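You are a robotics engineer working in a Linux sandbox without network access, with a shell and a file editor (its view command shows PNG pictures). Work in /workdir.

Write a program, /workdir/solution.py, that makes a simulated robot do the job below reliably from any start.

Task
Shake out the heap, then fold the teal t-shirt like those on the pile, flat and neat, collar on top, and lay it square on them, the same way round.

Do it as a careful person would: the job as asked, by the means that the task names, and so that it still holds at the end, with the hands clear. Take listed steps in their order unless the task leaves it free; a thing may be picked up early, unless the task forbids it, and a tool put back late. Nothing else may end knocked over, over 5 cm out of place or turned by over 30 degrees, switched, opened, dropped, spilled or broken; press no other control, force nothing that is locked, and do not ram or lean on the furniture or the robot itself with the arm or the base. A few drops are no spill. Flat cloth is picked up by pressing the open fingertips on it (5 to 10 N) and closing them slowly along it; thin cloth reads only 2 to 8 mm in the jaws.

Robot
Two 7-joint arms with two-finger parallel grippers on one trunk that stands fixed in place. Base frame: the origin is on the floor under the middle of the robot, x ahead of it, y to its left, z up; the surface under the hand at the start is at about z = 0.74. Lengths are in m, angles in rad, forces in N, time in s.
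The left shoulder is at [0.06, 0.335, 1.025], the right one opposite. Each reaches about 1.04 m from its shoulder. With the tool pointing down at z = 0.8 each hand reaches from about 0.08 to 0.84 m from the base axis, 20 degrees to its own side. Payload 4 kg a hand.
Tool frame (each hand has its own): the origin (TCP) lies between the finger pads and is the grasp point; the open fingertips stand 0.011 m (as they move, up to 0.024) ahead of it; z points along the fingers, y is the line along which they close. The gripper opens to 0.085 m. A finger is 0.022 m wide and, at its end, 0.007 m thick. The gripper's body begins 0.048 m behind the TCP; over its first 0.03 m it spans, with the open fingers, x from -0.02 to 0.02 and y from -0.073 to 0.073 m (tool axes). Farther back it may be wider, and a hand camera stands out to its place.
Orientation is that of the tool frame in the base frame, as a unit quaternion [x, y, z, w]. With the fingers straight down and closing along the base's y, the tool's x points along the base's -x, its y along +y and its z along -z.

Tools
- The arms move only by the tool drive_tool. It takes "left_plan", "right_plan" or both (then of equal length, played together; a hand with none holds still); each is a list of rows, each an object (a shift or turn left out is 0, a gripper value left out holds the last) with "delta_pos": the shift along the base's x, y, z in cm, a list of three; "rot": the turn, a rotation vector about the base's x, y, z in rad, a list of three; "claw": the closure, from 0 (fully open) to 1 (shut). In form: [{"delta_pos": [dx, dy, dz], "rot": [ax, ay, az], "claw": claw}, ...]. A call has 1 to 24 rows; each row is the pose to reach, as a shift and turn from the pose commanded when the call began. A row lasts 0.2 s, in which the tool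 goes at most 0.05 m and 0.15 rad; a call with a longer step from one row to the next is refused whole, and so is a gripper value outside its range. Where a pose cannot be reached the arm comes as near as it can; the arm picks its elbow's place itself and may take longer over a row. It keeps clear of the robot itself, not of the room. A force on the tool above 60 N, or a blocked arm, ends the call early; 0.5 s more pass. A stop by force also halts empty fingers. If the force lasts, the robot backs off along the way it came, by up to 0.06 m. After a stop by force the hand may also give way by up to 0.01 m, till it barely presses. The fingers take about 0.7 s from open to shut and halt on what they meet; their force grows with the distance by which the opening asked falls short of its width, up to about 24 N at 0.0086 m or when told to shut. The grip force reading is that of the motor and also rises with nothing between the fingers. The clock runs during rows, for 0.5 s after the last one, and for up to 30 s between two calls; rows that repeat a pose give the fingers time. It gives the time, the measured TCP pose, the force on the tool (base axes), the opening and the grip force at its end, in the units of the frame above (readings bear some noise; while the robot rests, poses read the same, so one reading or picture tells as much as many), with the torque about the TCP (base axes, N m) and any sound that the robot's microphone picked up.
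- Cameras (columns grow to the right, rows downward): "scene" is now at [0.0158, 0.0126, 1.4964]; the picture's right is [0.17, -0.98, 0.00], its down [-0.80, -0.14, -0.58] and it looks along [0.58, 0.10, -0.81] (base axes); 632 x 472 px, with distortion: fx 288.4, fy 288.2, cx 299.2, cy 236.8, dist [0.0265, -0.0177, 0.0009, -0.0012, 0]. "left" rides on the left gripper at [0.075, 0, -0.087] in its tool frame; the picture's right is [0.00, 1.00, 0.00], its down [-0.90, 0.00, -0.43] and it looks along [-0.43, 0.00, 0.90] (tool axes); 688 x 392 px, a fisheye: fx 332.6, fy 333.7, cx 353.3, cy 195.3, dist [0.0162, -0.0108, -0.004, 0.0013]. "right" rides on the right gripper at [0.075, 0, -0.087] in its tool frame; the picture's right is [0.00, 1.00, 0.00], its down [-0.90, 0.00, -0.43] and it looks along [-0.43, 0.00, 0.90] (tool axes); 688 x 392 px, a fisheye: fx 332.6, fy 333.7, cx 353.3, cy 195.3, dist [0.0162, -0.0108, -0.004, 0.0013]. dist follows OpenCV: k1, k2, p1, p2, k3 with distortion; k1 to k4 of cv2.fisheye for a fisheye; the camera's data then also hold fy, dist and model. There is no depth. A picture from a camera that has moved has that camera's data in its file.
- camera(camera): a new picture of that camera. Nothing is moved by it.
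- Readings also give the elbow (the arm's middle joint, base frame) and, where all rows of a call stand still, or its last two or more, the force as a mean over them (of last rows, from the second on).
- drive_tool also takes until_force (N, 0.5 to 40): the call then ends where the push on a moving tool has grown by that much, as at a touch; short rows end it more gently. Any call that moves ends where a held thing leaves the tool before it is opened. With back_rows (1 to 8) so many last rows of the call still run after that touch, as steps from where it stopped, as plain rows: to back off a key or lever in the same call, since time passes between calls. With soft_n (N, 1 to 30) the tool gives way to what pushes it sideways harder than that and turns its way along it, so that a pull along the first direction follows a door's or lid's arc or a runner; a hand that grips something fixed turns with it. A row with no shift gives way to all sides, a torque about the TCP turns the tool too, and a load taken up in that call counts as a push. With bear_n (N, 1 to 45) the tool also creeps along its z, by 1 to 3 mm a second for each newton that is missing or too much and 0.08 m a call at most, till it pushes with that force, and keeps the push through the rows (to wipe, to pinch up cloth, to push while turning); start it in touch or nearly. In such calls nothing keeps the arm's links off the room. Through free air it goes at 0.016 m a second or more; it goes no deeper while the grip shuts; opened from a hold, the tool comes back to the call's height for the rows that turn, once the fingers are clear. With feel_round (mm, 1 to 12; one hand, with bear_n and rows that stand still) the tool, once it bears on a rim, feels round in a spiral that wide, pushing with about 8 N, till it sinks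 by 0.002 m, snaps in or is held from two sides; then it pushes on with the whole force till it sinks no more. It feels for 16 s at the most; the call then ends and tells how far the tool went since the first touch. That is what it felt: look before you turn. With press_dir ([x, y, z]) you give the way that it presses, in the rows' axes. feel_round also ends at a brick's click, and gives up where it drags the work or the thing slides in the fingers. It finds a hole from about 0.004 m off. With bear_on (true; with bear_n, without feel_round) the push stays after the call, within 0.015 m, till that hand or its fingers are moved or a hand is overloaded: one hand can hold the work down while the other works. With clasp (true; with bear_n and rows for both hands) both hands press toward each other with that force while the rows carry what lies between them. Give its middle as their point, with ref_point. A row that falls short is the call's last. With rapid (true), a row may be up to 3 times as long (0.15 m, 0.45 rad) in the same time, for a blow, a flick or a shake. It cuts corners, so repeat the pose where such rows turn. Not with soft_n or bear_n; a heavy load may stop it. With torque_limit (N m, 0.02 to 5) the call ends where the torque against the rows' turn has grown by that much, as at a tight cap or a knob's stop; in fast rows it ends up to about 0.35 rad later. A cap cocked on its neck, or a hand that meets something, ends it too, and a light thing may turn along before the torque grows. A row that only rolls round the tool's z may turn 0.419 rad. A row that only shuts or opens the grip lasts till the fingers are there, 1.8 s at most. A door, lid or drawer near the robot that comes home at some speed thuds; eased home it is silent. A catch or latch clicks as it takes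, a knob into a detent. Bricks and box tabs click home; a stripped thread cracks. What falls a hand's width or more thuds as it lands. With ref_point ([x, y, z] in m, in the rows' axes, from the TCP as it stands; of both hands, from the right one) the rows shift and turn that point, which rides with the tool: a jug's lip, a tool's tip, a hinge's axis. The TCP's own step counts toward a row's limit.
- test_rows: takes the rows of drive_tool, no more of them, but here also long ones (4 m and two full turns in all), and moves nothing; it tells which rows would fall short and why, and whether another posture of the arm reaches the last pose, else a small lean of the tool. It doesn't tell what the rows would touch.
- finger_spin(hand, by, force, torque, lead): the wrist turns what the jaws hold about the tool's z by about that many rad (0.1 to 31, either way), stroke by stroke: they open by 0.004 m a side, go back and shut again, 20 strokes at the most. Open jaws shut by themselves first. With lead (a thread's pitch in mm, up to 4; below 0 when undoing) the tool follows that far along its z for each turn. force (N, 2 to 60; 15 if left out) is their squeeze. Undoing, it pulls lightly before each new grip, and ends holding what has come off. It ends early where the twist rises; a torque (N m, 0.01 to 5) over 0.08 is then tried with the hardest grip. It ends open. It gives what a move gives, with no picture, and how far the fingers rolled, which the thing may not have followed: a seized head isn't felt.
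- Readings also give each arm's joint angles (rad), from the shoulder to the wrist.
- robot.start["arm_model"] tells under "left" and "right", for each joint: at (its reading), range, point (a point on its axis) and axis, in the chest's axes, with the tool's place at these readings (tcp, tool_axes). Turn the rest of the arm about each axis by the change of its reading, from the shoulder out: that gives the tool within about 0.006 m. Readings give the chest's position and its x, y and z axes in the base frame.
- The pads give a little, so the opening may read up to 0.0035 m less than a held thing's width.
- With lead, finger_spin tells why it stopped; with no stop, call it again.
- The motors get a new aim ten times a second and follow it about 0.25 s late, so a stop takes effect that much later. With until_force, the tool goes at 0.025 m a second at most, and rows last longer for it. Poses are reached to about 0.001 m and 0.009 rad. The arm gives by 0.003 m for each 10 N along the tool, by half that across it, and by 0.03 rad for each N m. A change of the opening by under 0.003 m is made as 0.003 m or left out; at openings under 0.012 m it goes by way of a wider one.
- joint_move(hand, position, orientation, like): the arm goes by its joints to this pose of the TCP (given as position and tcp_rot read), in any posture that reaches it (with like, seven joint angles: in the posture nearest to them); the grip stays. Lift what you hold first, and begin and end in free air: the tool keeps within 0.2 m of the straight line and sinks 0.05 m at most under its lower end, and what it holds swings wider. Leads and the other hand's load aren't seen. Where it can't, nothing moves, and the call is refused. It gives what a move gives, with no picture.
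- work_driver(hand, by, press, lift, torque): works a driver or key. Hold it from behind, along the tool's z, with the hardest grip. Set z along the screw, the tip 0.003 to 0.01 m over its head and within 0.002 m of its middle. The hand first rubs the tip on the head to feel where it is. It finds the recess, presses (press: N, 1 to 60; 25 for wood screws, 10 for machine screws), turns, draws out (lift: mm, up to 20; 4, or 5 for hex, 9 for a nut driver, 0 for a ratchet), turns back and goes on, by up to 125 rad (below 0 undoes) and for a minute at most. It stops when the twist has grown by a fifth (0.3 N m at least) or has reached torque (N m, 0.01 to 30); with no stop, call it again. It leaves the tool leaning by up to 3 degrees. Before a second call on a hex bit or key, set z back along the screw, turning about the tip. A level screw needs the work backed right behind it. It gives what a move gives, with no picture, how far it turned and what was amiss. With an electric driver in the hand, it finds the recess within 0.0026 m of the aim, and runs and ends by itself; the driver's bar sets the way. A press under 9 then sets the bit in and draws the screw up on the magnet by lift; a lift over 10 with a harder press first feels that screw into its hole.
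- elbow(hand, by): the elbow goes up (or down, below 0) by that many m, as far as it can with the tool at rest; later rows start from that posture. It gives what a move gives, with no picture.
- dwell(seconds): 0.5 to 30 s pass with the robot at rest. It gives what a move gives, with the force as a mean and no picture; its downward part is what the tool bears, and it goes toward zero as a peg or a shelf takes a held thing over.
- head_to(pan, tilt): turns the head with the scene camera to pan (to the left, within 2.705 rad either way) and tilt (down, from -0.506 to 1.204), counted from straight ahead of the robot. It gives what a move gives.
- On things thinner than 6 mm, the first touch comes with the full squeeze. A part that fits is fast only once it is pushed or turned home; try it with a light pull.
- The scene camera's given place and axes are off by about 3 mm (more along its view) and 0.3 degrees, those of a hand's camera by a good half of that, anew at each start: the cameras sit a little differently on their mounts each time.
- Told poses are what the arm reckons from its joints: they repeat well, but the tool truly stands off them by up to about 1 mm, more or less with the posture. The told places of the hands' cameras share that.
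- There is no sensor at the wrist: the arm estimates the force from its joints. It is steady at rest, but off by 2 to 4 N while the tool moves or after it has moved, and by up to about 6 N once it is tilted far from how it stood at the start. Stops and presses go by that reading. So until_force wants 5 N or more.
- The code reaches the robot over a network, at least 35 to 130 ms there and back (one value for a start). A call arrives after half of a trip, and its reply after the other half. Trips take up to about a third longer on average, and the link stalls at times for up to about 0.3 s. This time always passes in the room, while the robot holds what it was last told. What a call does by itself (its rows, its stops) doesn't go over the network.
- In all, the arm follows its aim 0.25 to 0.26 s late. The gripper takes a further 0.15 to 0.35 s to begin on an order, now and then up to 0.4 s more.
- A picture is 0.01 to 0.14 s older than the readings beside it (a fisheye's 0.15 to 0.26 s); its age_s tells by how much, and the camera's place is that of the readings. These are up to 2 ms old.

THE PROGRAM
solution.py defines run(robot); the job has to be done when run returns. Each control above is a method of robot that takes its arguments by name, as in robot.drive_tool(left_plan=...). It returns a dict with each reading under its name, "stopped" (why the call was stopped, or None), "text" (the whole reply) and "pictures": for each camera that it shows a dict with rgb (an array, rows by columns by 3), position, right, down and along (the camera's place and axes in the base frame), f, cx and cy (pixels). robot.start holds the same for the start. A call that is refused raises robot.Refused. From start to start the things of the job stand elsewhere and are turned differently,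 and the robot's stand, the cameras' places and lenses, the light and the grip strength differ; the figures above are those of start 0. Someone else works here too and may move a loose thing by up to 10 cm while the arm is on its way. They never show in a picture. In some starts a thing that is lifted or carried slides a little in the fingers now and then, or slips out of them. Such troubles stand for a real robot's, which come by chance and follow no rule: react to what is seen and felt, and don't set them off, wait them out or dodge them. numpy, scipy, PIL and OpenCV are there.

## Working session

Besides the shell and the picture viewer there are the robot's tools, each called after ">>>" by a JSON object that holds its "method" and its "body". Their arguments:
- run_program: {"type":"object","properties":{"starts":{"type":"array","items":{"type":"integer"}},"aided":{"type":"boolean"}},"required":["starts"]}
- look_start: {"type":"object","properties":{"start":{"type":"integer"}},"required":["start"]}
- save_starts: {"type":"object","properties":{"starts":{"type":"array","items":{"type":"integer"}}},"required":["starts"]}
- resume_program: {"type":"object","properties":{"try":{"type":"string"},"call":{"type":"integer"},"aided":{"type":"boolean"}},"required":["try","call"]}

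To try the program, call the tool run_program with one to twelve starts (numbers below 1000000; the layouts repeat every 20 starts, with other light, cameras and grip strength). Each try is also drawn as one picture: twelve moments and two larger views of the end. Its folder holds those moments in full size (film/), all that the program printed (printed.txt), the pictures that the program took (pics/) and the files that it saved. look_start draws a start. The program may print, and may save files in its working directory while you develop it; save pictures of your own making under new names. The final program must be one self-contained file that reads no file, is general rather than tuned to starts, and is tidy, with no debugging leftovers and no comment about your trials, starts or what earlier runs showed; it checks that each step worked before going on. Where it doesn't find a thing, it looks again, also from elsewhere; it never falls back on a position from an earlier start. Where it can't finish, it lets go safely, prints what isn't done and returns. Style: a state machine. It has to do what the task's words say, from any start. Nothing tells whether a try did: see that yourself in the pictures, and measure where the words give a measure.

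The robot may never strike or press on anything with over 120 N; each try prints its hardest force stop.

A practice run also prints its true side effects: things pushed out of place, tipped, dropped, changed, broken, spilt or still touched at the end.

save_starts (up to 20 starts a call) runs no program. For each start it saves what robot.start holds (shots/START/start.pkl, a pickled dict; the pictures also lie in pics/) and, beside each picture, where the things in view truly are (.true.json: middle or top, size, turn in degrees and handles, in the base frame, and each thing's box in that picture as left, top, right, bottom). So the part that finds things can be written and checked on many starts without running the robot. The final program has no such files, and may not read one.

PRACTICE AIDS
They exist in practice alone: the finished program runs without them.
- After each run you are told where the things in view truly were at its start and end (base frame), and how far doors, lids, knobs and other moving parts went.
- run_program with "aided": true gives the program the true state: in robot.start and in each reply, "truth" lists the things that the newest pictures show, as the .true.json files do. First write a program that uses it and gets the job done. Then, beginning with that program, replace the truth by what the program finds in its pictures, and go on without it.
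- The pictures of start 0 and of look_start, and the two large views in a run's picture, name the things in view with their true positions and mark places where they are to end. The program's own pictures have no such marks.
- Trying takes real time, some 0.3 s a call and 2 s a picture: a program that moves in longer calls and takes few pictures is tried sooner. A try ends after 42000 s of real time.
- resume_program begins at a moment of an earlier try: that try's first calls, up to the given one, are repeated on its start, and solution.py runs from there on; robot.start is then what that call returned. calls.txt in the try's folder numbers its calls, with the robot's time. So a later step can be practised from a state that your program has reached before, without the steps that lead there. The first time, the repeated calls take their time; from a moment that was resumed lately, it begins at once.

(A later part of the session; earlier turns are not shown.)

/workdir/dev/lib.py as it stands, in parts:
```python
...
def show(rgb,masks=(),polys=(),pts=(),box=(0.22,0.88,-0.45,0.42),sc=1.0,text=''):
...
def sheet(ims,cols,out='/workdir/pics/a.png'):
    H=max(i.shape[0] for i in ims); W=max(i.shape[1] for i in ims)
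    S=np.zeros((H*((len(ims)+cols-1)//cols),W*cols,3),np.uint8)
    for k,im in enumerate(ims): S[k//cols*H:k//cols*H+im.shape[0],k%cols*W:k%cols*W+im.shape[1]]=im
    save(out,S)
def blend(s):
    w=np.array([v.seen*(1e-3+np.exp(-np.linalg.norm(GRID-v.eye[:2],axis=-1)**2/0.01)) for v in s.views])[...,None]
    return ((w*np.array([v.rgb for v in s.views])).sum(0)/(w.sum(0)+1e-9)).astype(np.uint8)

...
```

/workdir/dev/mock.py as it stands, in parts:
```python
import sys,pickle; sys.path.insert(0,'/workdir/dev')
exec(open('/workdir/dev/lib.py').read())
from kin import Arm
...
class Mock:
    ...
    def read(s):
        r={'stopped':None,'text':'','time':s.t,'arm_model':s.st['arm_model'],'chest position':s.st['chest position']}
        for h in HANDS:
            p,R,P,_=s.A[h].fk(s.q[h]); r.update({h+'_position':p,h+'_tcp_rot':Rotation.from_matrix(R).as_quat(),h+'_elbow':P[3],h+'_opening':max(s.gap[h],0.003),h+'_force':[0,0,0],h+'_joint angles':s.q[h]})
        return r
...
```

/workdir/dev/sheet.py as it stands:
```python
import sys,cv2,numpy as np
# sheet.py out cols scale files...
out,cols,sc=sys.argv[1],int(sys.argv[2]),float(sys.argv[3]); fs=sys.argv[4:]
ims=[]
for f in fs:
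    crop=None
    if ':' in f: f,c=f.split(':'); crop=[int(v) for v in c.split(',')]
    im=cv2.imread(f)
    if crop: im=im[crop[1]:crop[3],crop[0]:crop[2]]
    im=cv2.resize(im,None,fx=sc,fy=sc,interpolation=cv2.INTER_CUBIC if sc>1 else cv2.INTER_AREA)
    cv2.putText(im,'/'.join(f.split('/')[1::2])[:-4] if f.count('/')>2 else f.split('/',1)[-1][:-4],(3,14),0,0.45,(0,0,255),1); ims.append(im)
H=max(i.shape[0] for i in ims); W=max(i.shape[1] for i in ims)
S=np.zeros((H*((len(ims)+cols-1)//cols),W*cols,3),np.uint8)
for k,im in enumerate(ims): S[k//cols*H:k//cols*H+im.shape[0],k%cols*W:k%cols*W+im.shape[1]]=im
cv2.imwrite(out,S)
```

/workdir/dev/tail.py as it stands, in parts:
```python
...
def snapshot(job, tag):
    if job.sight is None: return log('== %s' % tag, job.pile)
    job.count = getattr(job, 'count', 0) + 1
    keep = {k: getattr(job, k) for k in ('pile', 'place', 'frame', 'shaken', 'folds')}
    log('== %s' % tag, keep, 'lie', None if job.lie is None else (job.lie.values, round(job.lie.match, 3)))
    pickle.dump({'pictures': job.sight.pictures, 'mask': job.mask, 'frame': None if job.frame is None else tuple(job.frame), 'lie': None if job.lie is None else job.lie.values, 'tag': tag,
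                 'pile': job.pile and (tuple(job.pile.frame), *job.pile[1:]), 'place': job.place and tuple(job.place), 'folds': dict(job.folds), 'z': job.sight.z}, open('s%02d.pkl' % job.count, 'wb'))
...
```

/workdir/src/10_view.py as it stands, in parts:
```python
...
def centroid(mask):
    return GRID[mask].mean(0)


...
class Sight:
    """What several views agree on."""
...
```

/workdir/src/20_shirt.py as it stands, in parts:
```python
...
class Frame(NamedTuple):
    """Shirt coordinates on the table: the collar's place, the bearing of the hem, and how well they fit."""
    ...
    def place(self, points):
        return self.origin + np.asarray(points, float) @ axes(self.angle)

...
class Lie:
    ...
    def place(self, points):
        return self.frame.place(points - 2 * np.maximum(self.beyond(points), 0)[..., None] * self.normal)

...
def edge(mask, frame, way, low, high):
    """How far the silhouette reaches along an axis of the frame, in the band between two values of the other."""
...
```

View /workdir/pics/a.png

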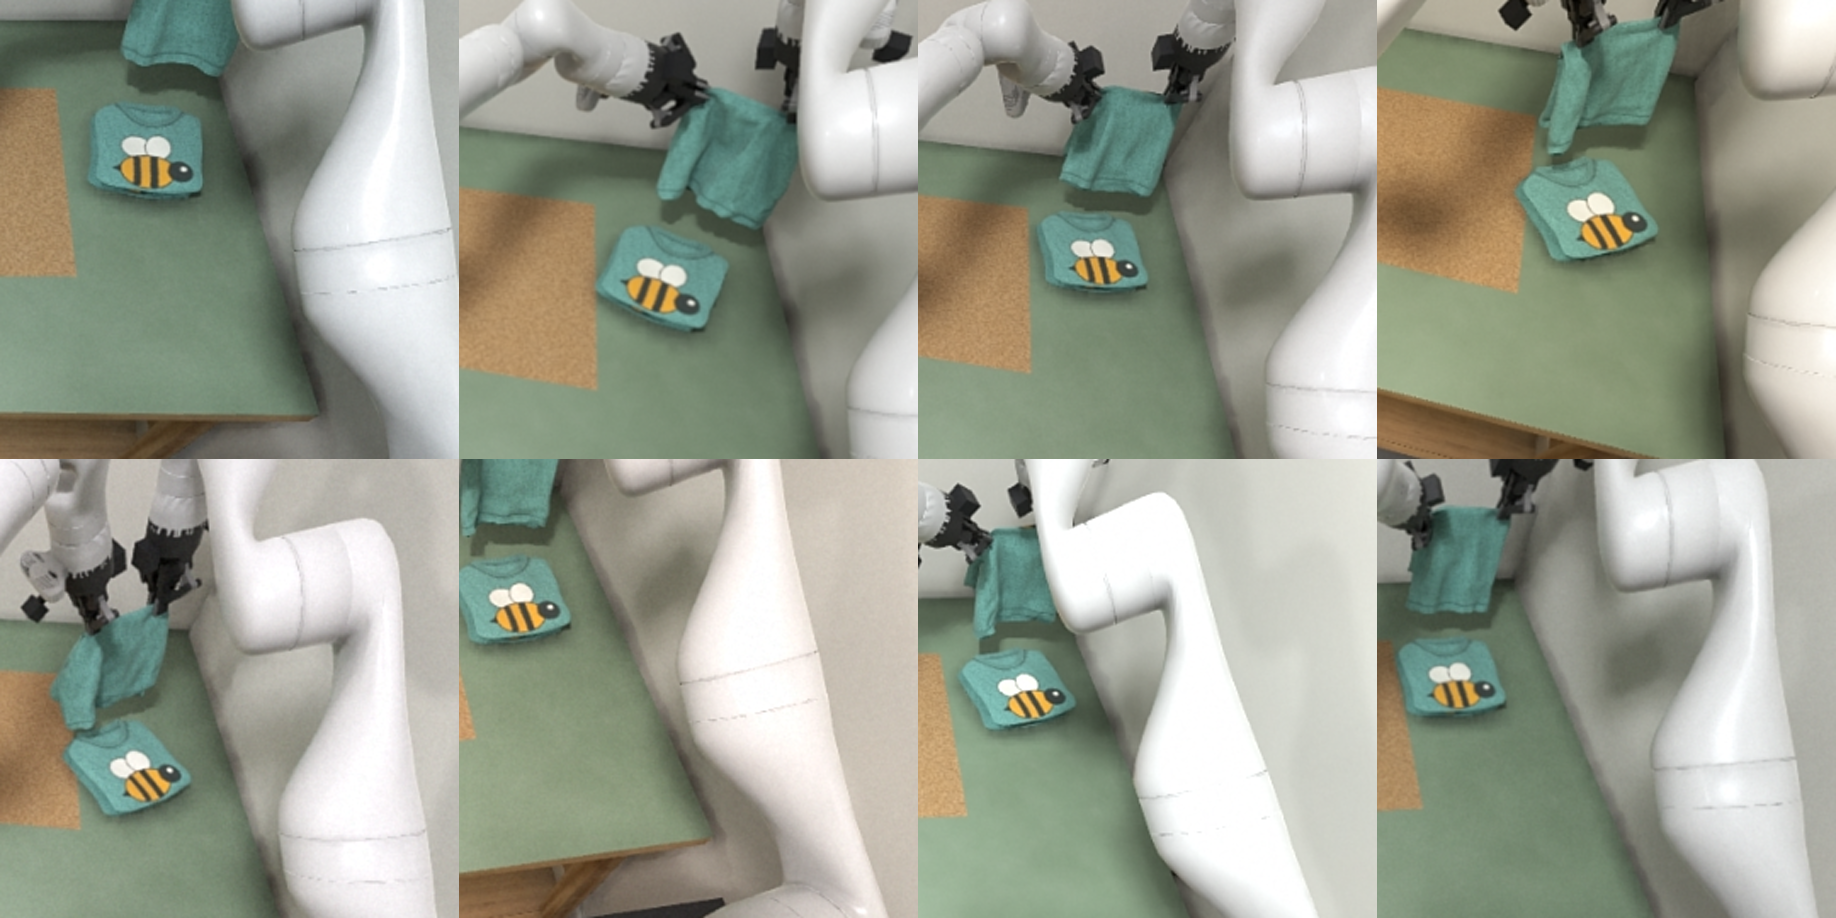

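```bash
cd /workdir; for s in 5 6 10; do echo == $s; grep -n "variant" -A40 runs/007_start$s/log.txt | cut -c1-215 | head -34; ls runs/007_start$s/pics/*.png | tail -8 | tr '\n' ' '; done; python3 dev/sheet.py pics/a.png 3 0.8 $(for s in 5 6; do ls runs/007_start$s/pics/*.png | tail -6; done)
```

```text
== 5
106:variant V1
107-package 0.011598771883161808 0.19381382178827802 0.0927461073730501 0.08987204284554486
108-#56 hover/drive t=155.7 L p[0.286 0.072 0.825] F[-1.  1. -1.] o0.0446 g0 ey0.17 j7 -2.5 R p[ 0.33  -0.044  0.825] F[-0. -3.  3.] o0.0452 g0 ey-0.16 j7 -1.9 real 1642
109-#57 pinch/drive t=156.8 L p[0.287 0.073 0.785] F[-2. -1.  0.] o0.0446 g0 ey0.15 j7 -2.4 R p[ 0.33  -0.044  0.784] F[1. 0. 1.] o0.0452 g0 ey-0.14 j7 -1.9 real 1647
110-    truth [[0.29, 0.062, 0.755], [0.322, -0.027, 0.75], [0.363, 0.073, 0.758], [0.407, 0.0, 0.747]] neck [0.303, 0.009, 0.742] top 0.772 open 0.29
111-#58 pinch/drive t=158.0 L p[0.287 0.073 0.777] F[-0.  1.  1.] o0.0446 g0 ey0.14 j7 -2.4 R p[ 0.33  -0.044  0.779] F[1. 0. 0.] o0.0452 g0 ey-0.14 j7 -1.9 real 1661
112-    truth [[0.289, 0.062, 0.754], [0.322, -0.027, 0.75], [0.363, 0.073, 0.758], [0.407, 0.0, 0.747]] neck [0.303, 0.009, 0.742] top 0.771 open 0.29
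113-#59 pinch/drive t=160.0 L p[0.307 0.08  0.771] F[-4. -2.  8.] o0.0026 g7 ey0.14 j7 -2.4 R p[ 0.351 -0.036  0.774] F[ 2. -3.  4.] o0.0026 g7 ey-0.13 j7 -1.8 real 1685
114-    truth [[0.308, 0.069, 0.747], [0.335, -0.027, 0.751], [0.365, 0.074, 0.759], [0.407, -0.001, 0.747]] neck [0.307, 0.012, 0.742] top 0.772 open 0.27
115-#60 pinch/drive t=160.8 L p[0.307 0.08  0.777] F[-2. -0. -1.] o0.0026 g7 ey0.15 j7 -2.4 R p[ 0.35  -0.036  0.781] F[1. 0. 0.] o0.0026 g7 ey-0.14 j7 -1.8 real 1695
116-    truth [[0.308, 0.069, 0.752], [0.334, -0.027, 0.756], [0.365, 0.074, 0.759], [0.408, 0.0, 0.747]] neck [0.307, 0.013, 0.742] top 0.773 open 0.28
117-#61 stack/drive t=163.8 L p[0.401 0.116 1.014] F[-1. -2. -0.] o0.0026 g7 ey0.25 j7 -2.4 R p[ 0.445 -0.001  1.015] F[ 1. -2.  0.] o0.0026 g7 ey-0.18 j7 -1.8 real 1725
118-    truth [[0.403, 0.103, 0.987], [0.431, 0.02, 0.965], [0.364, 0.073, 0.758], [0.405, -0.003, 0.747]] neck [0.304, 0.01, 0.742] top 1.005 open 0.21
119-#62 stack/drive t=167.4 L p[ 0.475 -0.198  0.963] F[-1.  0. -0.] o0.0026 g6 ey0.04 j7 -2.5 R p[ 0.489 -0.32   0.963] F[ 2. -1.  2.] o0.0026 g7 ey-0.29 j7 -1.3 real 1757
120-    truth [[0.473, -0.21, 0.932], [0.48, -0.298, 0.909], [0.469, -0.165, 0.759], [0.428, -0.239, 0.746]] neck [0.386, -0.143, 0.742] top 0.954 open 0.26
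121-#63 trail/drive t=169.5 L p[ 0.656 -0.172  0.817] F[-1.  1. -1.] o0.0026 g7 ey0.06 j7 -2.3 R p[ 0.675 -0.299  0.818] F[-1.  0.  3.] o0.0026 g7 ey-0.27 j7 -1.3 real 1779
122-    truth [[0.657, -0.187, 0.79], [0.648, -0.279, 0.788], [0.469, -0.168, 0.759], [0.438, -0.247, 0.746]] neck [0.384, -0.158, 0.742] top 0.825 open 0.47
123-#64 release/drive t=171.3 L p[ 0.676 -0.169  0.866] F[ 0. -1. -2.] o0.0300 g0 ey0.07 j7 -2.3 R p[ 0.696 -0.297  0.868] F[ 1.  0. -1.] o0.0297 g0 ey-0.27 j7 -1.3 real 1796
124-    truth [[0.653, -0.185, 0.785], [0.646, -0.276, 0.788], [0.469, -0.168, 0.759], [0.438, -0.247, 0.745]] neck [0.384, -0.158, 0.742] top 0.825 open 0.48
125-#65 stack/drive t=174.8 L p[0.499 0.1   1.024] F[-1.  0. -3.] o0.0848 g0 ey0.26 j7 -0.5 R p[ 0.696 -0.297  0.868] F[ 2. -0.  0.] o0.0297 g0 ey-0.27 j7 -1.3 real 1800
126-#66 look_from/drive t=178.0 L p[0.499 0.1   1.024] F[-1.  1. -2.] o0.0848 g0 ey0.26 j7 -0.5 R p[ 0.56  -0.244  1.011] F[-0. -2. -0.] o0.0851 g0 ey-0.31 j7 -0.3 real 1802
127-#67 look_from/drive t=179.9 L p[0.5   0.1   1.024] F[-2.  0. -2.] o0.0848 g0 ey0.26 j7 -0.5 R p[ 0.46  -0.125  0.929] F[ 2. -2.  2.] o0.0851 g0 ey-0.25 j7 -1.1 real 1804
128-== after stack {'pile': Pile(frame=Frame(origin=array([ 0.703, -0.233]), angle=np.float64(-3.023187425536088), match=np.float64(0.9519484324641079)), width=0.16654648814610207, length=0.18738486668507182, top=np
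runs/007_start5/pics/079_right.png runs/007_start5/pics/091_left.png runs/007_start5/pics/092_right.png runs/007_start5/pics/099_right.png runs/007_start5/pics/101_scene.png runs/007_start5/pics/103_scene.png runs/007_start5/pics/109_right.png runs/007_start5/pics/111_right.png == 6
106:variant V1
107-package 0.014168487165767641 0.1921369369343578 0.08870552078886045 0.08943551376697075
108-#56 hover/drive t=156.9 L p[0.287 0.054 0.824] F[0. 1. 1.] o0.0448 g0 ey0.16 j7 -2.5 R p[ 0.334 -0.061  0.825] F[ 1.  0. -1.] o0.0444 g0 ey-0.17 j7 -1.8 real 1711
109-#57 pinch/drive t=157.8 L p[0.289 0.056 0.785] F[0. 0. 2.] o0.0448 g0 ey0.14 j7 -2.5 R p[ 0.334 -0.06   0.784] F[ 0. -0. -2.] o0.0444 g0 ey-0.15 j7 -1.8 real 1715
110-    truth [[0.272, 0.045, 0.742], [0.328, -0.04, 0.752], [0.418, -0.02, 0.761], [0.417, 0.005, 0.75]] neck [0.308, -0.003, 0.742] top 0.78 open 0.28
111-#58 pinch/drive t=159.0 L p[0.289 0.056 0.781] F[1. 1. 2.] o0.0448 g0 ey0.14 j7 -2.4 R p[ 0.334 -0.06   0.774] F[-0.  1. -1.] o0.0444 g0 ey-0.14 j7 -1.8 real 1725
112-    truth [[0.272, 0.046, 0.742], [0.328, -0.041, 0.751], [0.418, -0.021, 0.76], [0.417, 0.005, 0.75]] neck [0.308, -0.003, 0.742] top 0.779 open 0.28
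113-#59 pinch/drive t=161.0 L p[0.308 0.063 0.776] F[-2. -0.  5.] o0.0032 g36 ey0.14 j7 -2.4 R p[ 0.355 -0.052  0.771] F[-2. -1.  8.] o0.0028 g12 ey-0.14 j7 -1.8 real 1747
114-    truth [[0.287, 0.052, 0.757], [0.342, -0.04, 0.749], [0.42, -0.019, 0.761], [0.419, 0.006, 0.75]] neck [0.312, -0.002, 0.742] top 0.781 open 0.27
115-#60 pinch/drive t=161.8 L p[0.308 0.064 0.783] F[-1.  1.  1.] o0.0032 g36 ey0.14 j7 -2.4 R p[ 0.355 -0.052  0.776] F[ 0.  0. -0.] o0.0028 g12 ey-0.14 j7 -1.8 real 1758
116-    truth [[0.287, 0.05, 0.762], [0.342, -0.04, 0.755], [0.42, -0.018, 0.762], [0.419, 0.007, 0.75]] neck [0.312, -0.002, 0.742] top 0.781 open 0.27
117-#61 stack/drive t=164.8 L p[0.402 0.1   1.014] F[-1.  2.  2.] o0.0032 g36 ey0.24 j7 -2.4 R p[ 0.448 -0.015  1.014] F[-0.  0. -0.] o0.0028 g12 ey-0.19 j7 -1.8 real 1790
118-    truth [[0.389, 0.088, 0.998], [0.432, -0.004, 0.996], [0.415, -0.02, 0.768], [0.416, 0.006, 0.755]] neck [0.31, -0.002, 0.742] top 1.01 open 0.22
119-#62 stack/drive t=168.5 L p[ 0.526 -0.228  0.961] F[1. 1. 2.] o0.0032 g35 ey0.04 j7 -2.6 R p[ 0.586 -0.341  0.961] F[ 0.  1. -0.] o0.0028 g12 ey-0.30 j7 -0.9 real 1828
120-    truth [[0.513, -0.237, 0.944], [0.57, -0.332, 0.942], [0.501, -0.278, 0.764], [0.521, -0.258, 0.751]] neck [0.443, -0.184, 0.742] top 0.956 open 0.27
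121-#63 trail/drive t=170.7 L p[ 0.689 -0.14   0.816] F[-2.  0.  2.] o0.0032 g36 ey0.08 j7 -2.6 R p[ 0.751 -0.252  0.816] F[ 0. -0.  1.] o0.0028 g13 ey-0.27 j7 -1.1 real 1856
122-    truth [[0.679, -0.154, 0.801], [0.737, -0.245, 0.802], [0.516, -0.282, 0.765], [0.532, -0.259, 0.75]] neck [0.442, -0.199, 0.742] top 0.829 open 0.44
123-#64 release/drive t=172.5 L p[ 0.705 -0.13   0.866] F[-0.  1.  1.] o0.0300 g0 ey0.09 j7 -2.6 R p[ 0.768 -0.243  0.866] F[ 1.  0. -0.] o0.0300 g0 ey-0.27 j7 -1.1 real 1874
124-    truth [[0.705, -0.139, 0.809], [0.756, -0.235, 0.796], [0.517, -0.282, 0.765], [0.533, -0.259, 0.75]] neck [0.443, -0.199, 0.742] top 0.827 open 0.47
125-#65 stack/drive t=176.3 L p[0.499 0.101 1.024] F[1. 0. 1.] o0.0852 g0 ey0.26 j7 -0.5 R p[ 0.768 -0.243  0.866] F[ 1.  1. -0.] o0.0300 g0 ey-0.27 j7 -1.1 real 1882
126-    truth [[0.705, -0.139, 0.809], [0.756, -0.235, 0.797], [0.517, -0.282, 0.765], [0.533, -0.259, 0.75]] neck [0.443, -0.199, 0.742] top 0.827 open 0.47
127-#66 look_from/drive t=178.9 L p[0.5   0.1   1.023] F[ 0. -0.  0.] o0.0848 g0 ey0.26 j7 -0.5 R p[ 0.62  -0.225  1.011] F[-0.  1. -2.] o0.0852 g0 ey-0.29 j7 -0.3 real 1883
128-#67 look_from/drive t=180.8 L p[0.5   0.1   1.023] F[ 0. -0.  0.] o0.0848 g0 ey0.26 j7 -0.5 R p[ 0.522 -0.106  0.93 ] F[-1.  2. -1.] o0.0852 g0 ey-0.22 j7 -0.8 real 1886
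129-== after stack {'pile': Pile(frame=Frame(origin=array([ 0.754, -0.181]), angle=np.float64(-2.65060438991757), match=np.float64(0.952018724400234)), width=0.1677520040082931, length=0.18820818594886915, top=np.fl
runs/007_start6/pics/079_right.png runs/007_start6/pics/090_left.png runs/007_start6/pics/091_right.png runs/007_start6/pics/098_right.png runs/007_start6/pics/100_scene.png runs/007_start6/pics/102_scene.png runs/007_start6/pics/108_right.png runs/007_start6/pics/110_right.png == 10
108:variant V2
109-package 0.011179050707319352 0.19679175792400758 0.09449316538573442 0.09516538663543335
110-#56 stack/drive t=153.1 L p[0.409 0.3   1.13 ] F[ 1. -1. -0.] o0.0850 g0 ey0.43 j7 -0.5 R p[ 0.42  -0.05   1.129] F[1. 2. 2.] o0.0846 g0 ey-0.29 j7 -1.0 real 1693
111-#57 hover/drive t=157.2 L p[0.409 0.3   1.13 ] F[ 0. -0.  2.] o0.0850 g0 ey0.43 j7 -0.5 R p[ 0.317 -0.006  0.825] F[0. 2. 1.] o0.0449 g0 ey-0.19 j7 0.8 real 1695
112-#58 raise_elbows/elbow t=158.5 L p[0.409 0.3   1.13 ] F[ 0. -0.  2.] o0.0850 g0 ey0.43 j7 -0.5 R p[ 0.317 -0.006  0.825] F[1. 2. 1.] o0.0449 g0 ey-0.17 j7 1.0 real 1696
113-#59 pinch/drive t=159.5 L p[0.409 0.3   1.13 ] F[ 0. -0.  1.] o0.0850 g0 ey0.43 j7 -0.5 R p[ 0.318 -0.004  0.785] F[1. 0. 2.] o0.0449 g0 ey-0.14 j7 1.0 real 1697
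114-#60 pinch/drive t=160.7 L p[0.409 0.3   1.13 ] F[ 0. -0.  2.] o0.0850 g0 ey0.43 j7 -0.5 R p[ 0.318 -0.004  0.78 ] F[1. 0. 2.] o0.0449 g0 ey-0.14 j7 1.0 real 1698
115-#61 pinch/drive t=162.7 L p[0.409 0.3   1.13 ] F[ 0. -0.  1.] o0.0850 g0 ey0.43 j7 -0.5 R p[0.338 0.003 0.776] F[ 0. -2.  0.] o0.0000 g27 ey-0.14 j7 1.1 real 1707
116-#62 pinch/drive t=163.5 L p[0.409 0.3   1.13 ] F[ 0. -0.  1.] o0.0850 g0 ey0.43 j7 -0.5 R p[0.338 0.003 0.784] F[ 0.  0. -0.] o0.0000 g26 ey-0.14 j7 1.1 real 1709
117-TROUBLE in stack the cloth isn't in the fingers
118-== after stack {'pile': Pile(frame=Frame(origin=array([ 0.699, -0.252]), angle=np.float64(-2.7577827823912164), match=np.float64(0.9455064194008559)), width=0.17353868094189537, length=0.1891803228823237, top=np
119-Traceback (most recent call last):
120-  File "solution.py", line 1086, in run
121-    state = getattr(job, state.name.lower())()
122-  File "solution.py", line 1032, in outer
123-    return inner(self)
124-  File "solution.py", line 1064, in stack
125-    self.grasp(grips, 0.09); arms.picture('right')
126-    ~~~~~~~~~~^^^^^^^^^^^^^
127-  File "solution.py", line 842, in grasp
128-    self.arms.pinch(grips)
129-    ~~~~~~~~~~~~~~~^^^^^^^
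130-  File "solution.py", line 715, in pinch
131-    self.move({hand: [pose.but(z=pose.z + 0.008)] for hand, pose in self.poses(grips).items()})
132-    ~~~~~~~~~^^^^^^^^^^^^^^^^^^^^^^^^^^^^^^^^^^^^^^^^^^^^^^^^^^^^^^^^^^^^^^^^^^^^^^^^^^^^^^^^^^
133-  File "solution.py", line 592, in move
134-    self.check_grips()
135-    ~~~~~~~~~~~~~~~~^^
136-  File "solution.py", line 584, in check_grips
137-    raise Trouble("the cloth isn't in the fingers")
138-<run_path>.Trouble: the cloth isn't in the fingers
139-
runs/007_start10/pics/052_left.png runs/007_start10/pics/053_right.png runs/007_start10/pics/065_left.png runs/007_start10/pics/066_right.png runs/007_start10/pics/079_left.png runs/007_start10/pics/080_right.png runs/007_start10/pics/091_left.png runs/007_start10/pics/092_right.png 
```

```bash
cd /workdir; cat > /tmp/c2.py <<'E'
import sys,pickle,glob
exec(open('/workdir/dev/lib.py').read())
ims=[]
for r in sys.argv[2:]:
    for k in sys.argv[1].split(','):
        d=pickle.load(open(f'/workdir/runs/{r}/{k}.pkl','rb'))
        s=Sight(d['pictures'],d['z']); fr=Frame(*d['frame']); m=centroid(d['mask'])
        L=d['folds'].get('length',0.378)
        rect=fr.place([(0,-0.084),(0,0.084),(L,0.084),(L,-0.084)])
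        h=0.21 if L>0.3 else 0.15
        t='%.3f %.3f | %.3f %.3f'%(edge(d['mask'],fr,(0,1),0.05,L-0.03),edge(d['mask'],fr,(0,-1),0.05,L-0.03),-edge(d['mask'],fr,(-1,0),-0.06,0.06),edge(d['mask'],fr,(1,0),-0.06,0.06))
        ims.append(show(blend(s),polys=[rect],box=(m[0]-h,m[0]+h,m[1]-0.15,m[1]+0.15),sc=1.3,text=r+' '+k+'\n'+t))
sheet(ims,4)
E
python3 /tmp/c2.py s09,s11 008_start{17,14,1,16,19,4,7,8}; for s in 17 14 1 16 19 4 7 8; do grep -n -m1 -B1 "FOLD_HEM" runs/008_start$s/log.txt | head -1| cut -c1-100; done; grep -n "" runs/008_start14/calls.txt | sed -n '95,120p' | cut -c1-150
```

```text
110-#52 aim_cameras/drive t=152.7 L p[0.42 0.21 1.13] F[ 0. -1. -0.] o0.0852 g0 ey0.37 j7 -0.6 R p[ 
108-#52 aim_cameras/drive t=146.4 L p[0.42  0.21  1.129] F[-1. -2.  3.] o0.0853 g0 ey0.36 j7 -0.5 R 
107-#52 aim_cameras/drive t=146.6 L p[0.42  0.21  1.131] F[ 0.  2. -0.] o0.0848 g0 ey0.36 j7 -0.6 R 
111-#53 aim_cameras/drive t=139.0 L p[0.419 0.21  1.13 ] F[-2.  1.  1.] o0.0853 g0 ey0.37 j7 -0.6 R 
109-#52 aim_cameras/drive t=153.9 L p[0.42 0.21 1.13] F[-1.  1.  2.] o0.0852 g0 ey0.37 j7 -0.6 R p[ 
108-#52 aim_cameras/drive t=164.6 L p[0.42 0.21 1.13] F[ 2. -1.  0.] o0.0853 g0 ey0.36 j7 -0.6 R p[ 
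106-#51 aim_cameras/drive t=147.5 L p[0.42  0.211 1.13 ] F[-1.  0. -2.] o0.0851 g0 ey0.36 j7 -0.6 R 
106-#51 aim_cameras/drive t=141.7 L p[0.42  0.21  1.131] F[-0. -1.  3.] o0.0852 g0 ey0.37 j7 -0.6 R 
95:95 183.4 s camera
96:96 184.4 s drive_tool
97:97 185.6 s drive_tool
98:98 186.8 s drive_tool
99:99 188.0 s drive_tool
100:100 189.2 s drive_tool
101:101 195.8 s drive_tool
102:102 196.7 s drive_tool
103:103 199.6 s drive_tool
104:104 203.4 s drive_tool
105:105 203.5 s camera
106:106 205.6 s drive_tool
107:107 207.9 s drive_tool
108:108 209.8 s drive_tool
109:109 213.8 s drive_tool
110:110 215.6 s drive_tool
111:111 215.7 s camera
112:112 215.9 s camera
113:113 219.8 s drive_tool
114:114 222.7 s drive_tool
115:115 222.8 s camera
116:116 224.0 s drive_tool
117:117 225.3 s drive_tool
118:118 226.5 s drive_tool
119:119 227.7 s drive_tool
120:120 231.5 s drive_tool
```

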